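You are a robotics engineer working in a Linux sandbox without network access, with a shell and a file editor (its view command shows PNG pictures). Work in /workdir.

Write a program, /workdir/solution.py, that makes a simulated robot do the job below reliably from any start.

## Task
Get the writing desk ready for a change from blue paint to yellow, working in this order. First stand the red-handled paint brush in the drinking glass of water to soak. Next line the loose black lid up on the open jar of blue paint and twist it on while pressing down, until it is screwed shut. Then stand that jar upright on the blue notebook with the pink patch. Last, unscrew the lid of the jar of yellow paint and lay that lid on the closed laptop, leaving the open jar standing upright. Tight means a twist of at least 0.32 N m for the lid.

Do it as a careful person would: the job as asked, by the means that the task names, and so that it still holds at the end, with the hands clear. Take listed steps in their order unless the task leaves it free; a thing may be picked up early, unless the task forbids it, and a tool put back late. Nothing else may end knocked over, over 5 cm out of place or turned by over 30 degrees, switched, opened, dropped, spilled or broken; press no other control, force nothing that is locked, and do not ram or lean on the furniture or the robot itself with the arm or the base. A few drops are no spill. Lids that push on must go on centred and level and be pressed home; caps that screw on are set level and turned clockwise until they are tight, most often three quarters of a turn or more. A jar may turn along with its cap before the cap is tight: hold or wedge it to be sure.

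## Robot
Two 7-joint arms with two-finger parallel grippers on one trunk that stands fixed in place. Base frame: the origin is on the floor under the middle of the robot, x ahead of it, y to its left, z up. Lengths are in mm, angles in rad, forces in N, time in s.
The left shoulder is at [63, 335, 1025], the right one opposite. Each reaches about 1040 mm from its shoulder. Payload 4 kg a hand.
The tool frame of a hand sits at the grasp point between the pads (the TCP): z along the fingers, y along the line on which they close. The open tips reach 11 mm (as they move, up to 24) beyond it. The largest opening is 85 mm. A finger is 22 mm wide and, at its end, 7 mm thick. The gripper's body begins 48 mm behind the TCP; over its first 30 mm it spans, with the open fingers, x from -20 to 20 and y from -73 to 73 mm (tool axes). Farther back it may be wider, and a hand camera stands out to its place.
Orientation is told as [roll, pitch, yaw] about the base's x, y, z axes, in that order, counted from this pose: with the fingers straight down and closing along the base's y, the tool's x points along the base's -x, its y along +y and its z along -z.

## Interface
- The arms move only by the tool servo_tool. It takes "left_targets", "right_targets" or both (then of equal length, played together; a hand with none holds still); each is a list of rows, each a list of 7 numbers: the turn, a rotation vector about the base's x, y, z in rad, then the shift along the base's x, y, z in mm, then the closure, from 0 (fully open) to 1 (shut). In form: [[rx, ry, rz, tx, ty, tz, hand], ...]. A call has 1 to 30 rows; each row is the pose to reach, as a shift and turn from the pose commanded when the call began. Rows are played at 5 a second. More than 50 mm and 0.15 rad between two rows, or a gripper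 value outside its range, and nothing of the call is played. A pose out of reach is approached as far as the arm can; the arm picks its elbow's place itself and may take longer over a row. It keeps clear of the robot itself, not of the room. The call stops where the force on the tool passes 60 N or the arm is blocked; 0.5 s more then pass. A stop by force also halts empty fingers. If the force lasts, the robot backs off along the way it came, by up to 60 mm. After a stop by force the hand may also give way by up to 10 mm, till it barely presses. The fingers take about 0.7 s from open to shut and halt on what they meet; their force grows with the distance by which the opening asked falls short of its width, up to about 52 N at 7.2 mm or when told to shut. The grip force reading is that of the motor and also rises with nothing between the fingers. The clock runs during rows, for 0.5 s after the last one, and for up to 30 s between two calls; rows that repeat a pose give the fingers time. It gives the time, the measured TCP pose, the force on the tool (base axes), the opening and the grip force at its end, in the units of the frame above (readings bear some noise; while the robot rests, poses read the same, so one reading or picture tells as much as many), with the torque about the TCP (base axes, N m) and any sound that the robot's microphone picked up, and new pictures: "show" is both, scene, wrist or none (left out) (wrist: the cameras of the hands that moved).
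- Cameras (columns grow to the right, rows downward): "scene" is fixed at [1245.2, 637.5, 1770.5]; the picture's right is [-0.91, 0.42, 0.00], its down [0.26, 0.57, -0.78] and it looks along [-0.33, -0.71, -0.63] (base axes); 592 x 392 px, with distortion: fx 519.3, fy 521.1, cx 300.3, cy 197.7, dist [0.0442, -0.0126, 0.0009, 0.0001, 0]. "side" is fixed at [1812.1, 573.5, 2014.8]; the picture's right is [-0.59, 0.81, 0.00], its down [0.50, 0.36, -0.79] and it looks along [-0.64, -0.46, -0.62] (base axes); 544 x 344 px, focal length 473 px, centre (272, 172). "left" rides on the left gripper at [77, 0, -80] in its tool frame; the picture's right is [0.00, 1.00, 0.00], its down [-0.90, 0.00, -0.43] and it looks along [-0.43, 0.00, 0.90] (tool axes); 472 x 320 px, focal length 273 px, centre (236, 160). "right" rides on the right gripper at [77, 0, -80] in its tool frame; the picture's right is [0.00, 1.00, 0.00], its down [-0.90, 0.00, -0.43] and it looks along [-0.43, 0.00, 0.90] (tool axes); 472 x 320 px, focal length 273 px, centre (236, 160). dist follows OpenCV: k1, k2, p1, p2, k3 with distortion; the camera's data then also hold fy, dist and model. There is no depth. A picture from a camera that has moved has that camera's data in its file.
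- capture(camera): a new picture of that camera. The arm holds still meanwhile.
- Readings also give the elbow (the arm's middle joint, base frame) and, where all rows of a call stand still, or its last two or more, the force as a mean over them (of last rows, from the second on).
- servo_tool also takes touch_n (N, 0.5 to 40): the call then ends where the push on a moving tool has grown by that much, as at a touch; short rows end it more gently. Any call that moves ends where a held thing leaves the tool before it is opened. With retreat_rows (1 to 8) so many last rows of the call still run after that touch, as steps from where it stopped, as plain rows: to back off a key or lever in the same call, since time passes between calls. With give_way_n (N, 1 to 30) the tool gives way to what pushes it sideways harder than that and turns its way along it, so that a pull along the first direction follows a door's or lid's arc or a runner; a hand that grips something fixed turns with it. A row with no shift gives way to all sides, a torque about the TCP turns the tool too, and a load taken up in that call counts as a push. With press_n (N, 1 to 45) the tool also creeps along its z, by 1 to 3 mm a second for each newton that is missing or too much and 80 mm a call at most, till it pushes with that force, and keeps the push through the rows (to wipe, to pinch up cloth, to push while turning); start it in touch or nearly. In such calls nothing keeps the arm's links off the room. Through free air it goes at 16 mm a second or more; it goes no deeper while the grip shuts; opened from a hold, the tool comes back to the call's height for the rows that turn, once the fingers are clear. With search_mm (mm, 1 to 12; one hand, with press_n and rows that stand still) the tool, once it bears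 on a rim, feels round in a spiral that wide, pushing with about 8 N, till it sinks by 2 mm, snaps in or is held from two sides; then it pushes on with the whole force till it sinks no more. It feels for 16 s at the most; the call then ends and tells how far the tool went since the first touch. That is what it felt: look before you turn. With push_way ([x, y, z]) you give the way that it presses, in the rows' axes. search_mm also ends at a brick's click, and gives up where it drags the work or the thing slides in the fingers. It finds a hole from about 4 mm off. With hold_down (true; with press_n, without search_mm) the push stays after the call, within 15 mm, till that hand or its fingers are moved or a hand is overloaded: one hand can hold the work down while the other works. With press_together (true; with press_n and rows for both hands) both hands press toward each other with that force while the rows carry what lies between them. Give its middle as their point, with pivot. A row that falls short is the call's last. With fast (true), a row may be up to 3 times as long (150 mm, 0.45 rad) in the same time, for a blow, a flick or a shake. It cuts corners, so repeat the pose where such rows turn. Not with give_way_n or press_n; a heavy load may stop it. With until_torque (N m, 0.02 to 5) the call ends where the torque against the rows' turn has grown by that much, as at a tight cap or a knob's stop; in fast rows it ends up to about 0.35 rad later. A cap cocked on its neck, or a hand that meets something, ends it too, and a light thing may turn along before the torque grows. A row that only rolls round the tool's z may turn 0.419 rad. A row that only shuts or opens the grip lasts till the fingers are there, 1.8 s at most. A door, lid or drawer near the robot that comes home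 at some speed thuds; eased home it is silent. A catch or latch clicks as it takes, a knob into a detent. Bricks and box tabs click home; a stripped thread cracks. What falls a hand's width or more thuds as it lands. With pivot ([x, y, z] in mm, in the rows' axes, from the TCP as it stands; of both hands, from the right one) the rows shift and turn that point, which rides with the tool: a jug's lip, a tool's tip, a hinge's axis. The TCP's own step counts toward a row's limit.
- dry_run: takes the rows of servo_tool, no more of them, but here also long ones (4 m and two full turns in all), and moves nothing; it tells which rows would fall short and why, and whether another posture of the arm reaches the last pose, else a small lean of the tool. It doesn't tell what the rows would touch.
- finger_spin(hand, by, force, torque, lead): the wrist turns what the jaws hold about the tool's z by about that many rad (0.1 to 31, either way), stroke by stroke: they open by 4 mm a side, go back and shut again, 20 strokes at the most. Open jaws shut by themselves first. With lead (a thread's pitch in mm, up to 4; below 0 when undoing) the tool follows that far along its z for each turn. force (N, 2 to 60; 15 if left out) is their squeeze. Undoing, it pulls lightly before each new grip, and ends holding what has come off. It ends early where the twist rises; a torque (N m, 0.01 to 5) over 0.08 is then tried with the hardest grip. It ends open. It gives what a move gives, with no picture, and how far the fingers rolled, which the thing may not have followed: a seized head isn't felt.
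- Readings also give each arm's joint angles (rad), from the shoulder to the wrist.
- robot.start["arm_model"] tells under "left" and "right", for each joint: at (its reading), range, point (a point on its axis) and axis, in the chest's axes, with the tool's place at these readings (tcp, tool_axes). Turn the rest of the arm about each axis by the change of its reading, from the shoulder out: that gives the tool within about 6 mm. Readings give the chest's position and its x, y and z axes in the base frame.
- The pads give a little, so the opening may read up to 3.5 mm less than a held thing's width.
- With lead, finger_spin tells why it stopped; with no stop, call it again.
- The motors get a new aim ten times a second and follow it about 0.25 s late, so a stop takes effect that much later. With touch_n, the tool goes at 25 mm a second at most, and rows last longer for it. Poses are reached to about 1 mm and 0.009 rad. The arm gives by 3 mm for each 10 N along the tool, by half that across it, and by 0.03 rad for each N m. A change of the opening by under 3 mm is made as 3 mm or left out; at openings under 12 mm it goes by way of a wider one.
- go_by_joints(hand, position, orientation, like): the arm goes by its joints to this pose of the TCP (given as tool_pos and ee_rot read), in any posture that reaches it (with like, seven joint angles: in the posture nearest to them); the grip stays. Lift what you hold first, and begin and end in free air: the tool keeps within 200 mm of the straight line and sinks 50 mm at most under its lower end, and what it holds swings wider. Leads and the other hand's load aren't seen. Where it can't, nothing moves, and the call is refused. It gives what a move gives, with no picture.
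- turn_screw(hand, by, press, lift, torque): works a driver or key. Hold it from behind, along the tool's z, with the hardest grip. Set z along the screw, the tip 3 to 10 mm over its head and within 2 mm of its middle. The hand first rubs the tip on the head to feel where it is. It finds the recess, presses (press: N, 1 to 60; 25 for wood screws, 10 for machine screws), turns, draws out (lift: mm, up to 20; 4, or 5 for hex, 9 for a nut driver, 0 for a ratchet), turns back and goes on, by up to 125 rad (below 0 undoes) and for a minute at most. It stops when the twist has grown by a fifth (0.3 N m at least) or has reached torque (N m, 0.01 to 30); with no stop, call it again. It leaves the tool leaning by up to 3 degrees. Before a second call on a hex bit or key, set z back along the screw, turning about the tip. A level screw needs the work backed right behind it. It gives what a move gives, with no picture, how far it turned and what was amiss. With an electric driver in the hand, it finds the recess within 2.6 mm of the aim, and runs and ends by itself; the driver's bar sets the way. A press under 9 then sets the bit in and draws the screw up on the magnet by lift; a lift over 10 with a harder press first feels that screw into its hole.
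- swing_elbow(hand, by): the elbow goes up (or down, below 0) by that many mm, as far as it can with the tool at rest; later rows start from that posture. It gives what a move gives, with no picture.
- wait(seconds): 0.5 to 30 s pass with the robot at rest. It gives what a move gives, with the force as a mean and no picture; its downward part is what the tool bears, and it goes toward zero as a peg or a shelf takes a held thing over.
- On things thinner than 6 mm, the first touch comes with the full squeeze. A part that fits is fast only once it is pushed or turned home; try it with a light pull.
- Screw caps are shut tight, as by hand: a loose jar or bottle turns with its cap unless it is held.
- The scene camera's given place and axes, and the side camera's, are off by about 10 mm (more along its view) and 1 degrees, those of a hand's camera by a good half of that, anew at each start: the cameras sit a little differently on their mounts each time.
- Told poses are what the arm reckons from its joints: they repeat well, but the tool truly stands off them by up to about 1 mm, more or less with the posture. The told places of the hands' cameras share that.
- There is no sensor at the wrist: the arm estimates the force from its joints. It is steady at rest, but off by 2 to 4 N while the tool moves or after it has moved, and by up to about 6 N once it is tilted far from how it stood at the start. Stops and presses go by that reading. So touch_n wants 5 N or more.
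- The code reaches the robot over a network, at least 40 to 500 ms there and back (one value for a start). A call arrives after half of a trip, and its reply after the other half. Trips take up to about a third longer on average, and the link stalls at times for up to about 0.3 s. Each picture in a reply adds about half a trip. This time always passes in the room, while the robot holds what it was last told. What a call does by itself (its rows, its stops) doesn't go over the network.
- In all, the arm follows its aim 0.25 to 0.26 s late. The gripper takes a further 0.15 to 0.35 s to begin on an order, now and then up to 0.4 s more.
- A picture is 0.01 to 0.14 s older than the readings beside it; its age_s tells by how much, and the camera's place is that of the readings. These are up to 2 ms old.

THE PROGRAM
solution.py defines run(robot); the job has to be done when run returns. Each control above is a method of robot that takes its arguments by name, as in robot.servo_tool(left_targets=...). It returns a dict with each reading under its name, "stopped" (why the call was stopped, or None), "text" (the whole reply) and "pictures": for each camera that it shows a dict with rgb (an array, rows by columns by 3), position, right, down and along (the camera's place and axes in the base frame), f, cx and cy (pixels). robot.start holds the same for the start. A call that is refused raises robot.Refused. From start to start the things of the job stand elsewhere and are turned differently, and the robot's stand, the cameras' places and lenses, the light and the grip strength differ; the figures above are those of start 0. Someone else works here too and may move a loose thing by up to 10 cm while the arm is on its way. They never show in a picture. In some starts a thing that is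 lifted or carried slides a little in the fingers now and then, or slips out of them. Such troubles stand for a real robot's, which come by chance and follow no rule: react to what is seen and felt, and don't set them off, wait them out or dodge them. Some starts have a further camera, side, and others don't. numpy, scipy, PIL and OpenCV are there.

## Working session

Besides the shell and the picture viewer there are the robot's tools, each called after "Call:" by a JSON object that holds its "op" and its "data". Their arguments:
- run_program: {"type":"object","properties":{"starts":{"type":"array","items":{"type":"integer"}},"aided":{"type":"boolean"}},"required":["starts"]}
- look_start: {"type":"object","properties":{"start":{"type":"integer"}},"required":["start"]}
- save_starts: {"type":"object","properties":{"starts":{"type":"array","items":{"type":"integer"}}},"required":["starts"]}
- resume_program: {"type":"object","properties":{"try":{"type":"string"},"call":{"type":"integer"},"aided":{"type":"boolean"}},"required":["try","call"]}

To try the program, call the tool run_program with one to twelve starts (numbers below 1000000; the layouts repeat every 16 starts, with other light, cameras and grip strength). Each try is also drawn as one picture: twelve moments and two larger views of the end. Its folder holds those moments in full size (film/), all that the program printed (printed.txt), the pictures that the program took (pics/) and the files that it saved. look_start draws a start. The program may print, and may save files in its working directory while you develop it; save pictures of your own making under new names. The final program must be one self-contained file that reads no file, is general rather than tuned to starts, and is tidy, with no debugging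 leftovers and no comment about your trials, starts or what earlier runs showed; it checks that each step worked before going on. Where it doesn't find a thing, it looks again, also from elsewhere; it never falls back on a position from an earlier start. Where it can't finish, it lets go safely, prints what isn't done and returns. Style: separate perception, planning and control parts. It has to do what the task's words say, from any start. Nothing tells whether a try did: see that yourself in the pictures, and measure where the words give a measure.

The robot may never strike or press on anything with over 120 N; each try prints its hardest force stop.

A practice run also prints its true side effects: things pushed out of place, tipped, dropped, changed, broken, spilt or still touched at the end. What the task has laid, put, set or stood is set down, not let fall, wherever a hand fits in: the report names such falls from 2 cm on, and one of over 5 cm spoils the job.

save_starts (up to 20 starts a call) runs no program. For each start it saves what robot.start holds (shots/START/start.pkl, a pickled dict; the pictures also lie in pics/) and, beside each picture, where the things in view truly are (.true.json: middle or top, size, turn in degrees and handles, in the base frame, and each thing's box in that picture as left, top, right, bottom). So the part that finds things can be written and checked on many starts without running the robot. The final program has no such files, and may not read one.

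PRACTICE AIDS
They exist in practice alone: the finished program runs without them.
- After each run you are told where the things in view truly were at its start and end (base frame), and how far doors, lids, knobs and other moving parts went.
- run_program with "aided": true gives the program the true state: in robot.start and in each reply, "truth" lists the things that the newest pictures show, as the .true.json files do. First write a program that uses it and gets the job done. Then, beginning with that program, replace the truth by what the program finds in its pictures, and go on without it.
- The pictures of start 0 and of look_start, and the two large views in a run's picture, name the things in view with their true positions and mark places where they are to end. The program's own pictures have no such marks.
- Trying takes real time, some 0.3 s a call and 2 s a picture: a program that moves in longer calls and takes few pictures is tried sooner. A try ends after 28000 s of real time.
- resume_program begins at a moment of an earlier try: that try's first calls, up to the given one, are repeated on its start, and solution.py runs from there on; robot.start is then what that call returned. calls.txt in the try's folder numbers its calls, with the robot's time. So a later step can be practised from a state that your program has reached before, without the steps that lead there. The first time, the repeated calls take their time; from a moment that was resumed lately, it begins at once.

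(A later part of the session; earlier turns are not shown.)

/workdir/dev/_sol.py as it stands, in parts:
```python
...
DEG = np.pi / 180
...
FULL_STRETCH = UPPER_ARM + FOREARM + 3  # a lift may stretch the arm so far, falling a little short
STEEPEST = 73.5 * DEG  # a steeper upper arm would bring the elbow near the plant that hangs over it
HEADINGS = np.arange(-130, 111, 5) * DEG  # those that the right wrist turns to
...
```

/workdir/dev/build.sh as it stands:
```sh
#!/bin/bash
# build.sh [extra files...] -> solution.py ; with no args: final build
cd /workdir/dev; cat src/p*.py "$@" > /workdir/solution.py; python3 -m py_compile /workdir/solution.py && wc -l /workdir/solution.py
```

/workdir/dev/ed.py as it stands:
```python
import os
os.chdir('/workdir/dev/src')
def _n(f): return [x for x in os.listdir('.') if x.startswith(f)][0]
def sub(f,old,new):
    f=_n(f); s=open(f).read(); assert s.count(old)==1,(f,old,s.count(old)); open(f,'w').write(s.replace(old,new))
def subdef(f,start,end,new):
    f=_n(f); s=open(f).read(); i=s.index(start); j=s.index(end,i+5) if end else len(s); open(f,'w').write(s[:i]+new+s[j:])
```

```bash
cd /workdir/dev; python3 - <<'E'
from ed import *
sub('p3','STEEPEST = 73.5 * DEG','STEEPEST = 72.5 * DEG')
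E
python3 -c "import lib"; (OMP_NUM_THREADS=1 timeout 560 python3 mock.py 5 1013 1029 1045 3 1011 0 1 2 > /tmp/m1.txt 2>&1 &) ; sleep 3; OMP_NUM_THREADS=1 timeout 550 python3 mock.py 1061 14 4 6 7 8 9 10 11 12 13 15 > /tmp/m2.txt 2>&1; cat /tmp/m1.txt /tmp/m2.txt
```

```text
5 L5 g(330,269) b(333,160) [blue jar t8 z12>(361,75)] lean-27 [blue jar t0 z35>(137,131)] [lid lid t6 z17>(495,217)] DONE 9s
1013 L5 g(332,268) b(334,159) [blue jar t8 z12>(365,75)] lean-53 [blue jar t0 z35>(128,132)] [lid lid t6 z16>(486,215)] DONE 9s
1029 L5 g(326,275) b(330,166) [blue jar t8 z12>(360,79)] lean-87 [blue jar t0 z35>(135,134)] [lid lid t6 z16>(496,224)] DONE 10s
1045 L5 g(338,262) b(339,153) [blue jar t8 z12>(368,84)] lean-23 [blue jar t0 z35>(145,125)] [lid lid t6 z16>(443,80)] [lid lid t8 z41>(513,234)] DONE 20s
3 L3 g(441,265) b(420,73) lean-26 [blue jar t0 z35>(140,129)] [lid lid t6 z17>(439,77)] [lid lid t36 z41>(715,144)] DONE 11s
1011 L3 g(444,264) b(423,72) lean-8 [blue jar t0 z35>(131,141)] [lid lid t6 z16>(444,76)] [lid lid t36 z41>(720,128)] DONE 11s
0 L0 g(385,153) b(345,296) [blue jar t12 z41>(360,71)] lean-49 [blue jar t20 z35>(136,128)] [lid lid t6 z16>(313,76)] [lid lid t48 z101>(614,309)] DONE 18s
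1 L1 g(450,202) b(424,299) [blue neck t20 z12>(367,72)] lean-13 [blue jar t0 z35>(129,129)] [lid lid t36 z16>(717,71)] DONE 8s
2 L2 g(320,257) b(424,112) [blue jar t0 z12>(423,84)] lean-47 [blue jar t0 z35>(142,127)] [lid lid t36 z16>(686,128)] DONE 8s
1061 L5 g(329,273) b(333,164) [blue jar t8 z12>(364,80)] lean-66 [blue jar t0 z35>(140,135)] [yell jar t0 z12>(511,86)] [lid lid t6 z16>(495,225)] DONE 13s
14 L14 g(361,250) b(503,254) [blue jar t16 z12>(377,86)] lean-15 [blue jar t0 z35>(138,128)] [lid lid t36 z16>(687,170)] DONE 10s
4 L4 g(330,207) b(404,303) [lid lid t0 z35>(153,124)] [glas glass t72 z12>(304,179)] [blue jar t28 z12>(376,65)] lean-43 [blue jar t0 z35>(140,133)] [lid lid t12 z16>(438,72)] [lid lid t44 z41>(672,138)] DONE 20s
6 L6 g(315,267) b(387,133) [blue jar t0 z12>(387,78)] lean-73 [blue jar t0 z35>(133,134)] [lid lid t30 z16>(646,129)] DONE 9s
7 L7 g(319,184) b(361,51) lean-73 (way rL 0s +334) [blue jar t0 z35>(139,135)] [lid lid t24 z16>(495,254)] DONE 8s
8 L8 g(337,201) b(430,149) [blue jar t8 z12>(388,80)] lean-34 [blue jar t4 z35>(134,137)] [lid lid t24 z17>(423,88)] [lid lid t32 z41>(633,155)] DONE 16s
9 L9 g(386,121) b(392,284) [lid lid t8 z35>(153,121)] [blue jar t24 z12>(267,74)] lean-33 [blue jar t0 z35>(140,131)] [lid lid t12 z16>(285,75)] [lid lid t48 z101>(712,101)] DONE 17s
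10 L10 g(501,281) b(383,152) [blue jar t0 z12>(382,83)] lean3 [blue jar t0 z35>(130,138)] [lid lid t6 z17>(438,90)] [lid lid t60 z101>(750,195)] DONE 9s
11 L11 g(385,141) b(356,277) [blue jar t12 z41>(412,66)] lean-45 [blue jar t16 z35>(133,134)] [lid lid t30 z16>(675,89)] DONE 14s
12 L12 g(336,277) b(410,86) lean-50 [blue jar t0 z35>(142,127)] [lid lid t6 z17>(439,74)] [lid lid t48 z41>(699,209)] DONE 9s
13 L13 g(335,281) b(503,164) [blue jar t24 z12>(377,81)] lean-68 [blue jar t0 z35>(138,136)] [lid lid t36 z16>(644,110)] DONE 8s
15 L15 g(342,271) b(378,125) [blue jar t0 z12>(378,85)] lean-54 [blue jar t0 z35>(141,127)] [lid lid t36 z16>(519,268)] DONE 8s
```

```bash
cd /workdir/dev; OMP_NUM_THREADS=1 timeout 400 python3 mock.py -d 1077 1093 1109 1125 1141 1157 1173 1189 > /tmp/m1.txt 2>&1; cut -c1-330 /tmp/m1.txt; ./build.sh; cp ../solution.py final_v7.py; diff final_v5.py final_v7.py; awk 'length>120' final_v7.py
```

```text
1077 L5 g(332,273) b(337,164) MOVED blue_jar(382,82) DROP brush(91,98)h-75 <lost.> lean-47 [blue jar t0 z35>(144,138)] [lid lid t6 z17>(501,221)] DONE 10s
1093 L5 g(329,266) b(331,157) [blue jar t8 z12>(370,85)] MOVED glass(359,199) DROP brush(336,275)h-13 NOWAY right [ 782.1 -431.2  811.6   -0.2    0.2] [ 511.1 -428.9  824.2    0.8    0.2] <there is no free way for the right hand.> laid(336,275)h-13 NOWAY right [ 781.8 -431.   811.7   -0.2    0.2] [ 511.1 -428.9  824.2    0.8    
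1109 L5 g(335,267) b(337,158) [blue jar t8 z12>(378,77)] DROP brush(291,229)h-60 <lost.> MOVED glass(334,342) DROP brush(261,138)h-26 <lost.> <there is no room for the hand at the glass.> <there is no room for the hand at the glass.> <too many attempts have failed.> <stand the brush in the glass; screw the lid > FAILED 8s
1125 L5 g(337,259) b(338,150) [blue jar t8 z12>(366,81)] lean-46 DROP lid(303,69) <lost.> [blue jar t0 z12>(378,66)] DROP lid(298,85) <lost.> [blue jar t0 z35>(142,124)] [lid lid t6 z16>(497,204)] DONE 13s
1141 L5 g(328,271) b(330,162) [blue jar t8 z12>(357,80)] DROP blue_jar(326,151) <the blue jar has slipped or was held up on t> [blue jar t8 z12>(368,81)] DROP blue_jar(325,151) <the blue jar has slipped or was held up on t> MOVED yellow_jar(471,41) [blue jar t8 z12>(366,67)] lean-63 [blue jar t0 z35>(127,137)] [lid lid t6 z17>(4
1157 L5 g(322,267) b(326,158) MOVED yellow_jar(450,118) [blue jar t8 z12>(356,77)] DROP blue_jar(341,117) <the blue jar has slipped or was held up on t> [blue jar t0 z12>(355,75)] DROP brush(60,81)h-35 <lost.> lean-67 [blue jar t0 z35>(130,131)] [yell jar t0 z12>(449,79)] [lid lid t6 z17>(475,219)] DONE 17s
1173 L5 g(333,270) b(337,161) [blue jar t8 z12>(365,79)] DROP blue_jar(337,164) <the blue jar has slipped or was held up on t> [blue jar t8 z12>(365,80)] MOVED glass(319,221) lean-64 [blue jar t0 z35>(140,135)] [lid lid t6 z16>(443,93)] [lid lid t8 z41>(513,232)] DONE 24s
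1189 L5 g(333,268) b(336,159) MOVED glass(314,352) [blue jar t0 z12>(363,76)] <there is no room for the hand at the glass.> <there is no room for the hand at the glass.> <too many attempts have failed.> <stand the brush in the glass; screw the lid > FAILED 6s
1857 /workdir/solution.py
711c711
< STEEPEST = 73.5 * DEG  # a steeper upper arm would bring the elbow near the plant that hangs over it
---
> STEEPEST = 72.5 * DEG  # a steeper upper arm would bring the elbow near the plant that hangs over it
1371a1372,1375
> HUB_POSTURE = [0.45, 0.45, 0.8, 1.45, -0.3, 1.35, -2.8]  # on coming there first
> PLANT_LEAN = 0.25  # an upper arm that leans less than this has its elbow as high as the hanging plant
> DRAWN_IN = Pose([385.0, -440.0, 1085.0], -180 * DEG)  # from here the upper arm leans out beside the plant
> DRAWN_IN_POSTURE = [0.8, 0.15, 1.3, 1.7, -0.15, 1.45, -2.6]
1418a1423,1433
>     def reach_out(self, tries=3):
>         """Bring the right hand to the hub. An upper arm too steep to pass under the plant swings aside first."""
>         try:
>             if self.right.read("joint angles")[1] < PLANT_LEAN:
>                 self.right.jump(DRAWN_IN, DRAWN_IN_POSTURE)
>             self.right.jump(Pose(HUB.p, DRAWN_IN.heading), HUB_POSTURE)
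>         except Trouble:
>             if tries == 1:
>                 raise
>             self.reach_out(tries - 1)
> 
1421a1437
>         self.reach_out()
```

Call:
{"op": "run_program", "data": {"starts": [7045,7205,7349,7129,7136,7156]}}

```text
start 7045: the program ran to its end; ended at 526 s after 277 calls; force stops 0; side effects: none; picture: runs/063_start7045/film.png
truly, at the start (base frame, mm): paint brush middle [398.0, -462.0, 776.0], turned -135.0 degrees; water glass top [714.0, -416.0, 770.0], turned 89.0 degrees; paint jar middle [639.0, -337.0, 795.0], turned -148.0 degrees; notebook middle [470.0, -470.0, 766.0], turned 138.0 degrees; paint jar middle [715.0, -163.0, 795.0], turned 135.0 degrees; laptop middle [916.0, -237.0, 766.0], turned -136.0 degrees; desk lamp arm middle [551.0, -667.0, 1034.0], turned to -0.3 degrees (shut -10.0, open 80.0); desk lamp head middle [613.0, -611.0, 1223.0], turned to 0.0 degrees (shut -50.0, open 10.0); potted snake plant middle [304.0, -776.0, 895.0], turned 135.0 degrees; desk lamp switch middle [527.0, -599.0, 795.0], turned to -0.0 degrees (shut 0.0, open 50.0); charm drawing middle [497.0, -808.0, 1009.0], turned 171.0 degrees; charm drawing middle [496.0, -808.0, 1145.0], turned 171.0 degrees; stone middle [234.0, -742.0, 807.0], turned 171.0 degrees; desk lamp middle [547.0, -625.0, 789.0], turned 135.0 degrees; lid middle [545.0, -318.0, 769.0], turned 134.0 degrees; charm drawing middle [495.0, -807.0, 1284.0], turned 171.0 degrees
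truly, at the end (base frame, mm): paint brush middle [724.0, -443.0, 878.0], turned -131.0 degrees; water glass top [714.0, -416.0, 770.0], turned 89.0 degrees; paint jar middle [479.0, -458.0, 806.0], turned -118.0 degrees; notebook middle [470.0, -470.0, 766.0], turned 138.0 degrees; paint jar middle [715.0, -164.0, 795.0], turned 135.0 degrees; laptop middle [916.0, -237.0, 766.0], turned -136.0 degrees; pin box middle [933.0, -396.0, 1168.0], turned -135.0 degrees; sticker pack middle [1011.0, -318.0, 1178.0], turned -135.0 degrees; lid middle [794.0, -263.0, 784.0], turned 104.0 degrees; woven desk mat middle [863.0, -205.0, 761.0], its own corners [[1243.0, -86.0, 761.0], [988.0, 173.0, 761.0], [487.0, -315.0, 761.0], [742.0, -575.0, 761.0]], 100% lying open; laptop lid middle [914.0, -235.0, 775.0], turned to -0.0 degrees (shut 0.0, open 105.0); bead box middle [1004.0, -325.0, 1294.0], turned -135.0 degrees; postcard pack middle [923.0, -407.0, 1297.0], turned -135.0 degrees; greeting note middle [1018.0, -396.0, 960.0], turned -135.0 degrees; binder clip jaw middle [804.0, -520.0, 1139.0], turned to -0.0 degrees (shut 0.0, open 30.0); binder clip middle [807.0, -523.0, 1135.0], turned 135.0 degrees
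truly, parts that move: desk lamp arm turns from -10 (shut) to 80 (open) degrees: -0.3 at the start, -0.3 to -0.3 on the way, -0.3 at the end; desk lamp head turns from -50 (shut) to 10 (open) degrees: 0 at the start, 0 to 0.2 on the way, 0.2 at the end; desk lamp switch turns from 0 (shut) to 50 (open) degrees: -0 at the start, -0 to -0 on the way, -0 at the end; binder clip jaw turns from 0 (shut) to 30 (open) degrees: -0 at the start, -0 to -0 on the way, -0 at the end; binder clip jaw turns from 0 (shut) to 30 (open) degrees: -0 at the start, -0 to -0 on the way, -0 at the end; binder clip jaw turns from 0 (shut) to 30 (open) degrees: -0 at the start, -0 to -0 on the way, -0 at the end; laptop lid turns from 0 (shut) to 105 (open) degrees: -0 at the start, -0 to -0 on the way, -0 at the end; binder clip jaw turns from 0 (shut) to 30 (open) degrees: -0 at the start, -0 to -0 on the way, -0 at the end
All steps are done.

start 7205: the program ran to its end; ended at 589 s after 274 calls; force stops 0; side effects: none; picture: runs/063_start7205/film.png
truly, at the start (base frame, mm): paint brush middle [398.0, -462.0, 776.0], turned -135.0 degrees; water glass top [714.0, -416.0, 770.0], turned 89.0 degrees; paint jar middle [639.0, -337.0, 795.0], turned -148.0 degrees; notebook middle [470.0, -470.0, 766.0], turned 138.0 degrees; paint jar middle [715.0, -163.0, 795.0], turned 135.0 degrees; laptop middle [916.0, -237.0, 766.0], turned -136.0 degrees; desk lamp arm middle [551.0, -667.0, 1034.0], turned to -0.3 degrees (shut -10.0, open 80.0); lid middle [715.0, -163.0, 826.0], turned 135.0 degrees; lid middle [545.0, -318.0, 769.0], turned 134.0 degrees; desk lamp head middle [613.0, -611.0, 1223.0], turned to 0.0 degrees (shut -50.0, open 10.0); desk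 lamp switch middle [527.0, -599.0, 795.0], turned to -0.0 degrees (shut 0.0, open 50.0); potted snake plant middle [304.0, -776.0, 895.0], turned 135.0 degrees; charm drawing middle [497.0, -808.0, 1009.0], turned 171.0 degrees; charm drawing middle [496.0, -808.0, 1145.0], turned 171.0 degrees; desk lamp middle [547.0, -625.0, 789.0], turned 135.0 degrees; stone middle [234.0, -742.0, 807.0], turned 171.0 degrees
truly, at the end (base frame, mm): paint brush middle [726.0, -443.0, 878.0], turned -129.0 degrees; water glass top [714.0, -416.0, 770.0], turned 89.0 degrees; paint jar middle [482.0, -458.0, 806.0], turned -99.0 degrees; notebook middle [471.0, -471.0, 766.0], turned 138.0 degrees; paint jar middle [715.0, -163.0, 795.0], turned 138.0 degrees; laptop middle [916.0, -237.0, 766.0], turned -136.0 degrees; pin box middle [933.0, -396.0, 1168.0], turned -135.0 degrees; sticker pack middle [1011.0, -318.0, 1178.0], turned -135.0 degrees; lid middle [795.0, -262.0, 784.0], turned 108.0 degrees; woven desk mat middle [863.0, -205.0, 761.0], its own corners [[1243.0, -86.0, 761.0], [988.0, 173.0, 761.0], [488.0, -316.0, 761.0], [742.0, -575.0, 761.0]], 100% lying open; laptop lid middle [914.0, -235.0, 775.0], turned to -0.0 degrees (shut 0.0, open 105.0); bead box middle [1004.0, -325.0, 1294.0], turned -135.0 degrees; postcard pack middle [923.0, -407.0, 1297.0], turned -135.0 degrees; greeting note middle [1018.0, -396.0, 960.0], turned -135.0 degrees; binder clip jaw middle [804.0, -520.0, 1139.0], turned to -0.0 degrees (shut 0.0, open 30.0); brush pen middle [856.0, -508.0, 995.0], turned -135.0 degrees
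truly, parts that move: desk lamp arm turns from -10 (shut) to 80 (open) degrees: -0.3 at the start, -0.3 to -0.3 on the way, -0.3 at the end; desk lamp head turns from -50 (shut) to 10 (open) degrees: 0 at the start, 0 to 0.1 on the way, 0.1 at the end; desk lamp switch turns from 0 (shut) to 50 (open) degrees: -0 at the start, -0 to -0 on the way, -0 at the end; binder clip jaw turns from 0 (shut) to 30 (open) degrees: -0 at the start, -0 to -0 on the way, -0 at the end; binder clip jaw turns from 0 (shut) to 30 (open) degrees: -0 at the start, -0 to -0 on the way, -0 at the end; binder clip jaw turns from 0 (shut) to 30 (open) degrees: -0 at the start, -0 to -0 on the way, -0 at the end; laptop lid turns from 0 (shut) to 105 (open) degrees: -0 at the start, -0 to -0 on the way, -0 at the end; binder clip jaw turns from 0 (shut) to 30 (open) degrees: -0 at the start, -0 to -0 on the way, -0 at the end
All steps are done.

start 7349: the program ran to its end; ended at 586 s after 284 calls; force stops 0; side effects: none; picture: runs/063_start7349/film.png
truly, at the start (base frame, mm): paint brush middle [398.0, -462.0, 776.0], turned -135.0 degrees; water glass top [714.0, -416.0, 770.0], turned 89.0 degrees; paint jar middle [639.0, -337.0, 795.0], turned -148.0 degrees; notebook middle [470.0, -470.0, 766.0], turned 138.0 degrees; paint jar middle [715.0, -163.0, 795.0], turned 135.0 degrees; laptop middle [916.0, -237.0, 766.0], turned -136.0 degrees; desk lamp arm middle [551.0, -667.0, 1034.0], turned to -0.3 degrees (shut -10.0, open 80.0); desk lamp switch middle [527.0, -599.0, 795.0], turned to -0.0 degrees (shut 0.0, open 50.0); potted snake plant middle [304.0, -776.0, 895.0], turned 135.0 degrees; stone middle [234.0, -742.0, 807.0], turned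 171.0 degrees; desk lamp middle [547.0, -625.0, 789.0], turned 135.0 degrees; lid middle [545.0, -318.0, 769.0], turned 134.0 degrees; charm drawing middle [497.0, -808.0, 1009.0], turned 171.0 degrees; desk lamp head middle [613.0, -611.0, 1223.0], turned to 0.0 degrees (shut -50.0, open 10.0); charm drawing middle [496.0, -808.0, 1145.0], turned 171.0 degrees; desk tray middle [615.0, -608.0, 783.0], turned 135.0 degrees
truly, at the end (base frame, mm): paint brush middle [725.0, -443.0, 878.0], turned -166.0 degrees; water glass top [714.0, -416.0, 770.0], turned 89.0 degrees; paint jar middle [482.0, -461.0, 806.0], turned -104.0 degrees; notebook middle [470.0, -470.0, 766.0], turned 138.0 degrees; paint jar middle [715.0, -162.0, 795.0], turned 135.0 degrees; laptop middle [916.0, -237.0, 766.0], turned -136.0 degrees; pin box middle [933.0, -396.0, 1168.0], turned -135.0 degrees; sticker pack middle [1011.0, -318.0, 1178.0], turned -135.0 degrees; lid middle [794.0, -264.0, 784.0], turned 106.0 degrees; woven desk mat middle [863.0, -205.0, 761.0], its own corners [[1243.0, -86.0, 761.0], [988.0, 173.0, 761.0], [487.0, -315.0, 761.0], [742.0, -575.0, 761.0]], 100% lying open; laptop lid middle [914.0, -235.0, 775.0], turned to -0.0 degrees (shut 0.0, open 105.0); bead box middle [1004.0, -325.0, 1294.0], turned -135.0 degrees; postcard pack middle [923.0, -407.0, 1297.0], turned -135.0 degrees; greeting note middle [1018.0, -396.0, 960.0], turned -135.0 degrees; binder clip jaw middle [804.0, -520.0, 1139.0], turned to -0.0 degrees (shut 0.0, open 30.0); brush pen middle [856.0, -508.0, 995.0], turned -135.0 degrees
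truly, parts that move: desk lamp arm turns from -10 (shut) to 80 (open) degrees: -0.3 at the start, -0.3 to -0.3 on the way, -0.3 at the end; desk lamp switch turns from 0 (shut) to 50 (open) degrees: -0 at the start, -0 to -0 on the way, -0 at the end; desk lamp head turns from -50 (shut) to 10 (open) degrees: 0 at the start, 0 to 0.1 on the way, 0.1 at the end; binder clip jaw turns from 0 (shut) to 30 (open) degrees: -0 at the start, -0 to -0 on the way, -0 at the end; binder clip jaw turns from 0 (shut) to 30 (open) degrees: -0 at the start, -0 to -0 on the way, -0 at the end; laptop lid turns from 0 (shut) to 105 (open) degrees: -0 at the start, -0 to -0 on the way, -0 at the end; binder clip jaw turns from 0 (shut) to 30 (open) degrees: -0 at the start, -0 to -0 on the way, -0 at the end
All steps are done.

start 7129: the program ran to its end; ended at 703 s after 391 calls; force stops 0; side effects: none; picture: runs/063_start7129/film.png
truly, at the start (base frame, mm): paint brush middle [504.0, -497.0, 776.0], turned -135.0 degrees; water glass top [755.0, -308.0, 770.0], turned 31.0 degrees; paint jar middle [875.0, -419.0, 795.0], turned 171.0 degrees; notebook middle [576.0, -506.0, 766.0], turned 138.0 degrees; paint jar middle [821.0, -198.0, 795.0], turned 135.0 degrees; laptop middle [1052.0, -98.0, 766.0], turned -53.0 degrees; desk lamp arm middle [657.0, -702.0, 1034.0], turned to -0.3 degrees (shut -10.0, open 80.0); charm drawing middle [603.0, -843.0, 1009.0], turned 171.0 degrees; desk lamp head middle [719.0, -646.0, 1223.0], turned to 0.0 degrees (shut -50.0, open 10.0); potted snake plant middle [410.0, -812.0, 895.0], turned 135.0 degrees; charm drawing middle [602.0, -843.0, 1145.0], turned 171.0 degrees; desk lamp switch middle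 [633.0, -634.0, 795.0], turned to -0.0 degrees (shut 0.0, open 50.0); desk lamp middle [653.0, -660.0, 789.0], turned 135.0 degrees; stone middle [340.0, -778.0, 807.0], turned 171.0 degrees; charm drawing middle [601.0, -843.0, 1284.0], turned 171.0 degrees; fair pass middle [812.0, -706.0, 1220.0], turned -135.0 degrees
truly, at the end (base frame, mm): paint brush middle [806.0, -355.0, 878.0], turned -125.0 degrees; water glass top [785.0, -335.0, 770.0], turned 32.0 degrees; paint jar middle [579.0, -497.0, 806.0], turned -135.0 degrees; notebook middle [576.0, -506.0, 766.0], turned 138.0 degrees; paint jar middle [822.0, -197.0, 795.0], turned 136.0 degrees; laptop middle [1052.0, -98.0, 766.0], turned -53.0 degrees; pin box middle [1039.0, -431.0, 1168.0], turned -135.0 degrees; sticker pack middle [1117.0, -354.0, 1178.0], turned -135.0 degrees; drinking glass middle [785.0, -335.0, 823.0], turned 32.0 degrees; woven desk mat middle [970.0, -241.0, 761.0], its own corners [[1349.0, -122.0, 761.0], [1094.0, 138.0, 761.0], [604.0, -346.0, 761.0], [848.0, -610.0, 761.0]], 100% lying open; lid middle [982.0, -58.0, 785.0], turned 74.0 degrees; bead box middle [1110.0, -361.0, 1294.0], turned -135.0 degrees; laptop lid middle [1051.0, -99.0, 775.0], turned to -0.0 degrees (shut 0.0, open 105.0); postcard pack middle [1029.0, -442.0, 1297.0], turned -135.0 degrees; greeting note middle [1124.0, -431.0, 960.0], turned -135.0 degrees; binder clip jaw middle [910.0, -555.0, 1139.0], turned to -0.0 degrees (shut 0.0, open 30.0)
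truly, parts that move: desk lamp arm turns from -10 (shut) to 80 (open) degrees: -0.3 at the start, -0.3 to -0.3 on the way, -0.3 at the end; desk lamp head turns from -50 (shut) to 10 (open) degrees: 0 at the start, 0 to 0.1 on the way, 0.1 at the end; desk lamp switch turns from 0 (shut) to 50 (open) degrees: -0 at the start, -0 to -0 on the way, -0 at the end; binder clip jaw turns from 0 (shut) to 30 (open) degrees: -0 at the start, -0 to -0 on the way, -0 at the end; laptop lid turns from 0 (shut) to 105 (open) degrees: -0 at the start, -0 to -0 on the way, -0 at the end; binder clip jaw turns from 0 (shut) to 30 (open) degrees: -0 at the start, -0 to -0 on the way, -0 at the end; binder clip jaw turns from 0 (shut) to 30 (open) degrees: -0 at the start, -0 to -0 on the way, -0 at the end; binder clip jaw turns from 0 (shut) to 30 (open) degrees: -0 at the start, -0 to -0 on the way, -0 at the end
All steps are done.

start 7136: the program ran to its end; ended at 611 s after 346 calls; force stops 0; side effects: none; picture: runs/063_start7136/film.png
truly, at the start (base frame, mm): paint brush middle [469.0, -532.0, 776.0], turned -135.0 degrees; water glass top [742.0, -366.0, 770.0], turned 94.0 degrees; paint jar middle [815.0, -496.0, 795.0], turned -139.0 degrees; notebook middle [541.0, -541.0, 766.0], turned 138.0 degrees; paint jar middle [785.0, -234.0, 795.0], turned 135.0 degrees; laptop middle [1088.0, -288.0, 766.0], turned 46.0 degrees; desk lamp arm middle [621.0, -737.0, 1034.0], turned to -0.3 degrees (shut -10.0, open 80.0); desk lamp head middle [683.0, -682.0, 1223.0], turned to 0.0 degrees (shut -50.0, open 10.0); lid middle [616.0, -389.0, 769.0], turned 134.0 degrees; desk lamp switch middle [598.0, -670.0, 795.0], turned to -0.0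 degrees (shut 0.0, open 50.0); drinking glass middle [742.0, -366.0, 823.0], turned 94.0 degrees
truly, at the end (base frame, mm): paint brush middle [761.0, -389.0, 878.0], turned -138.0 degrees; water glass top [742.0, -366.0, 770.0], turned 94.0 degrees; paint jar middle [547.0, -527.0, 806.0], turned -94.0 degrees; notebook middle [541.0, -541.0, 766.0], turned 138.0 degrees; paint jar middle [786.0, -234.0, 795.0], turned 135.0 degrees; laptop middle [1088.0, -288.0, 766.0], turned 46.0 degrees; pin box middle [1004.0, -467.0, 1168.0], turned -135.0 degrees; sticker pack middle [1082.0, -389.0, 1178.0], turned -135.0 degrees; drinking glass middle [742.0, -366.0, 823.0], turned 94.0 degrees; woven desk mat middle [934.0, -276.0, 761.0], its own corners [[1313.0, -157.0, 761.0], [1058.0, 103.0, 761.0], [561.0, -387.0, 761.0], [812.0, -645.0, 761.0]], 100% lying open; lid middle [1012.0, -324.0, 785.0], turned 65.0 degrees; bead box middle [1075.0, -396.0, 1294.0], turned -135.0 degrees; postcard pack middle [993.0, -477.0, 1297.0], turned -135.0 degrees; greeting note middle [1089.0, -466.0, 960.0], turned -135.0 degrees; binder clip jaw middle [875.0, -590.0, 1139.0], turned to -0.0 degrees (shut 0.0, open 30.0); brush pen middle [926.0, -578.0, 995.0], turned -135.0 degrees
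truly, parts that move: desk lamp arm turns from -10 (shut) to 80 (open) degrees: -0.3 at the start, -0.3 to -0.3 on the way, -0.3 at the end; desk lamp head turns from -50 (shut) to 10 (open) degrees: 0 at the start, 0 to 0.1 on the way, 0.1 at the end; desk lamp switch turns from 0 (shut) to 50 (open) degrees: -0 at the start, -0 to -0 on the way, -0 at the end; binder clip jaw turns from 0 (shut) to 30 (open) degrees: -0 at the start, -0 to -0 on the way, -0 at the end; binder clip jaw turns from 0 (shut) to 30 (open) degrees: -0 at the start, -0 to -0 on the way, -0 at the end; binder clip jaw turns from 0 (shut) to 30 (open) degrees: -0 at the start, -0 to -0 on the way, -0 at the end; binder clip jaw turns from 0 (shut) to 30 (open) degrees: -0 at the start, -0 to -0 on the way, -0 at the end; binder clip jaw turns from 0 (shut) to 30 (open) degrees: -0 at the start, -0 to -0 on the way, -0 at the end
All steps are done.

start 7156: the program ran to its end; ended at 667 s after 380 calls; force stops 0; side effects: none; picture: runs/063_start7156/film.png
truly, at the start (base frame, mm): paint brush middle [504.0, -497.0, 776.0], turned -135.0 degrees; water glass top [776.0, -408.0, 770.0], turned -126.0 degrees; paint jar middle [897.0, -424.0, 795.0], turned 128.0 degrees; notebook middle [576.0, -506.0, 766.0], turned 138.0 degrees; paint jar middle [821.0, -198.0, 795.0], turned 135.0 degrees; laptop middle [1078.0, -109.0, 766.0], turned -19.0 degrees; window planter middle [141.0, -726.0, 915.0], turned 171.0 degrees; desk lamp arm middle [657.0, -702.0, 1034.0], turned to -0.3 degrees (shut -10.0, open 80.0); potted snake plant middle [410.0, -812.0, 895.0], turned 135.0 degrees; stone middle [340.0, -778.0, 807.0], turned 171.0 degrees; lid middle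 [821.0, -199.0, 826.0], turned 135.0 degrees; desk lamp head middle [719.0, -646.0, 1223.0], turned to 0.0 degrees (shut -50.0, open 10.0)
truly, at the end (base frame, mm): paint brush middle [758.0, -426.0, 878.0], turned -127.0 degrees; water glass top [735.0, -408.0, 770.0], turned -126.0 degrees; paint jar middle [590.0, -496.0, 806.0], turned 101.0 degrees; notebook middle [576.0, -506.0, 766.0], turned 138.0 degrees; paint jar middle [821.0, -200.0, 795.0], turned 135.0 degrees; laptop middle [1078.0, -109.0, 767.0], turned -19.0 degrees; pin box middle [1039.0, -431.0, 1168.0], turned -135.0 degrees; sticker pack middle [1117.0, -354.0, 1178.0], turned -135.0 degrees; lid middle [976.0, -119.0, 785.0], turned 63.0 degrees; woven desk mat middle [969.0, -241.0, 761.0], its own corners [[1349.0, -122.0, 761.0], [1094.0, 138.0, 761.0], [593.0, -350.0, 761.0], [848.0, -610.0, 761.0]], 100% lying open; bead box middle [1110.0, -361.0, 1294.0], turned -135.0 degrees; postcard pack middle [1029.0, -442.0, 1297.0], turned -135.0 degrees; greeting note middle [1124.0, -431.0, 960.0], turned -135.0 degrees; binder clip jaw middle [910.0, -555.0, 1139.0], turned to -0.0 degrees (shut 0.0, open 30.0); drinking glass middle [736.0, -408.0, 824.0], turned -126.0 degrees; brush pen middle [962.0, -543.0, 995.0], turned -135.0 degrees
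truly, parts that move: desk lamp arm turns from -10 (shut) to 80 (open) degrees: -0.3 at the start, -0.3 to -0.3 on the way, -0.3 at the end; desk lamp head turns from -50 (shut) to 10 (open) degrees: 0 at the start, 0 to 0.2 on the way, 0.2 at the end; desk lamp switch turns from 0 (shut) to 50 (open) degrees: -0 at the start, -0 to -0 on the way, -0 at the end; binder clip jaw turns from 0 (shut) to 30 (open) degrees: -0 at the start, -0 to -0 on the way, -0 at the end; binder clip jaw turns from 0 (shut) to 30 (open) degrees: -0 at the start, -0 to -0 on the way, -0 at the end; binder clip jaw turns from 0 (shut) to 30 (open) degrees: -0 at the start, -0 to -0 on the way, -0 at the end; binder clip jaw turns from 0 (shut) to 30 (open) degrees: -0 at the start, -0 to -0 on the way, -0 at the end; binder clip jaw turns from 0 (shut) to 30 (open) degrees: -0 at the start, -0 to -0 on the way, -0 at the end
All steps are done.
```

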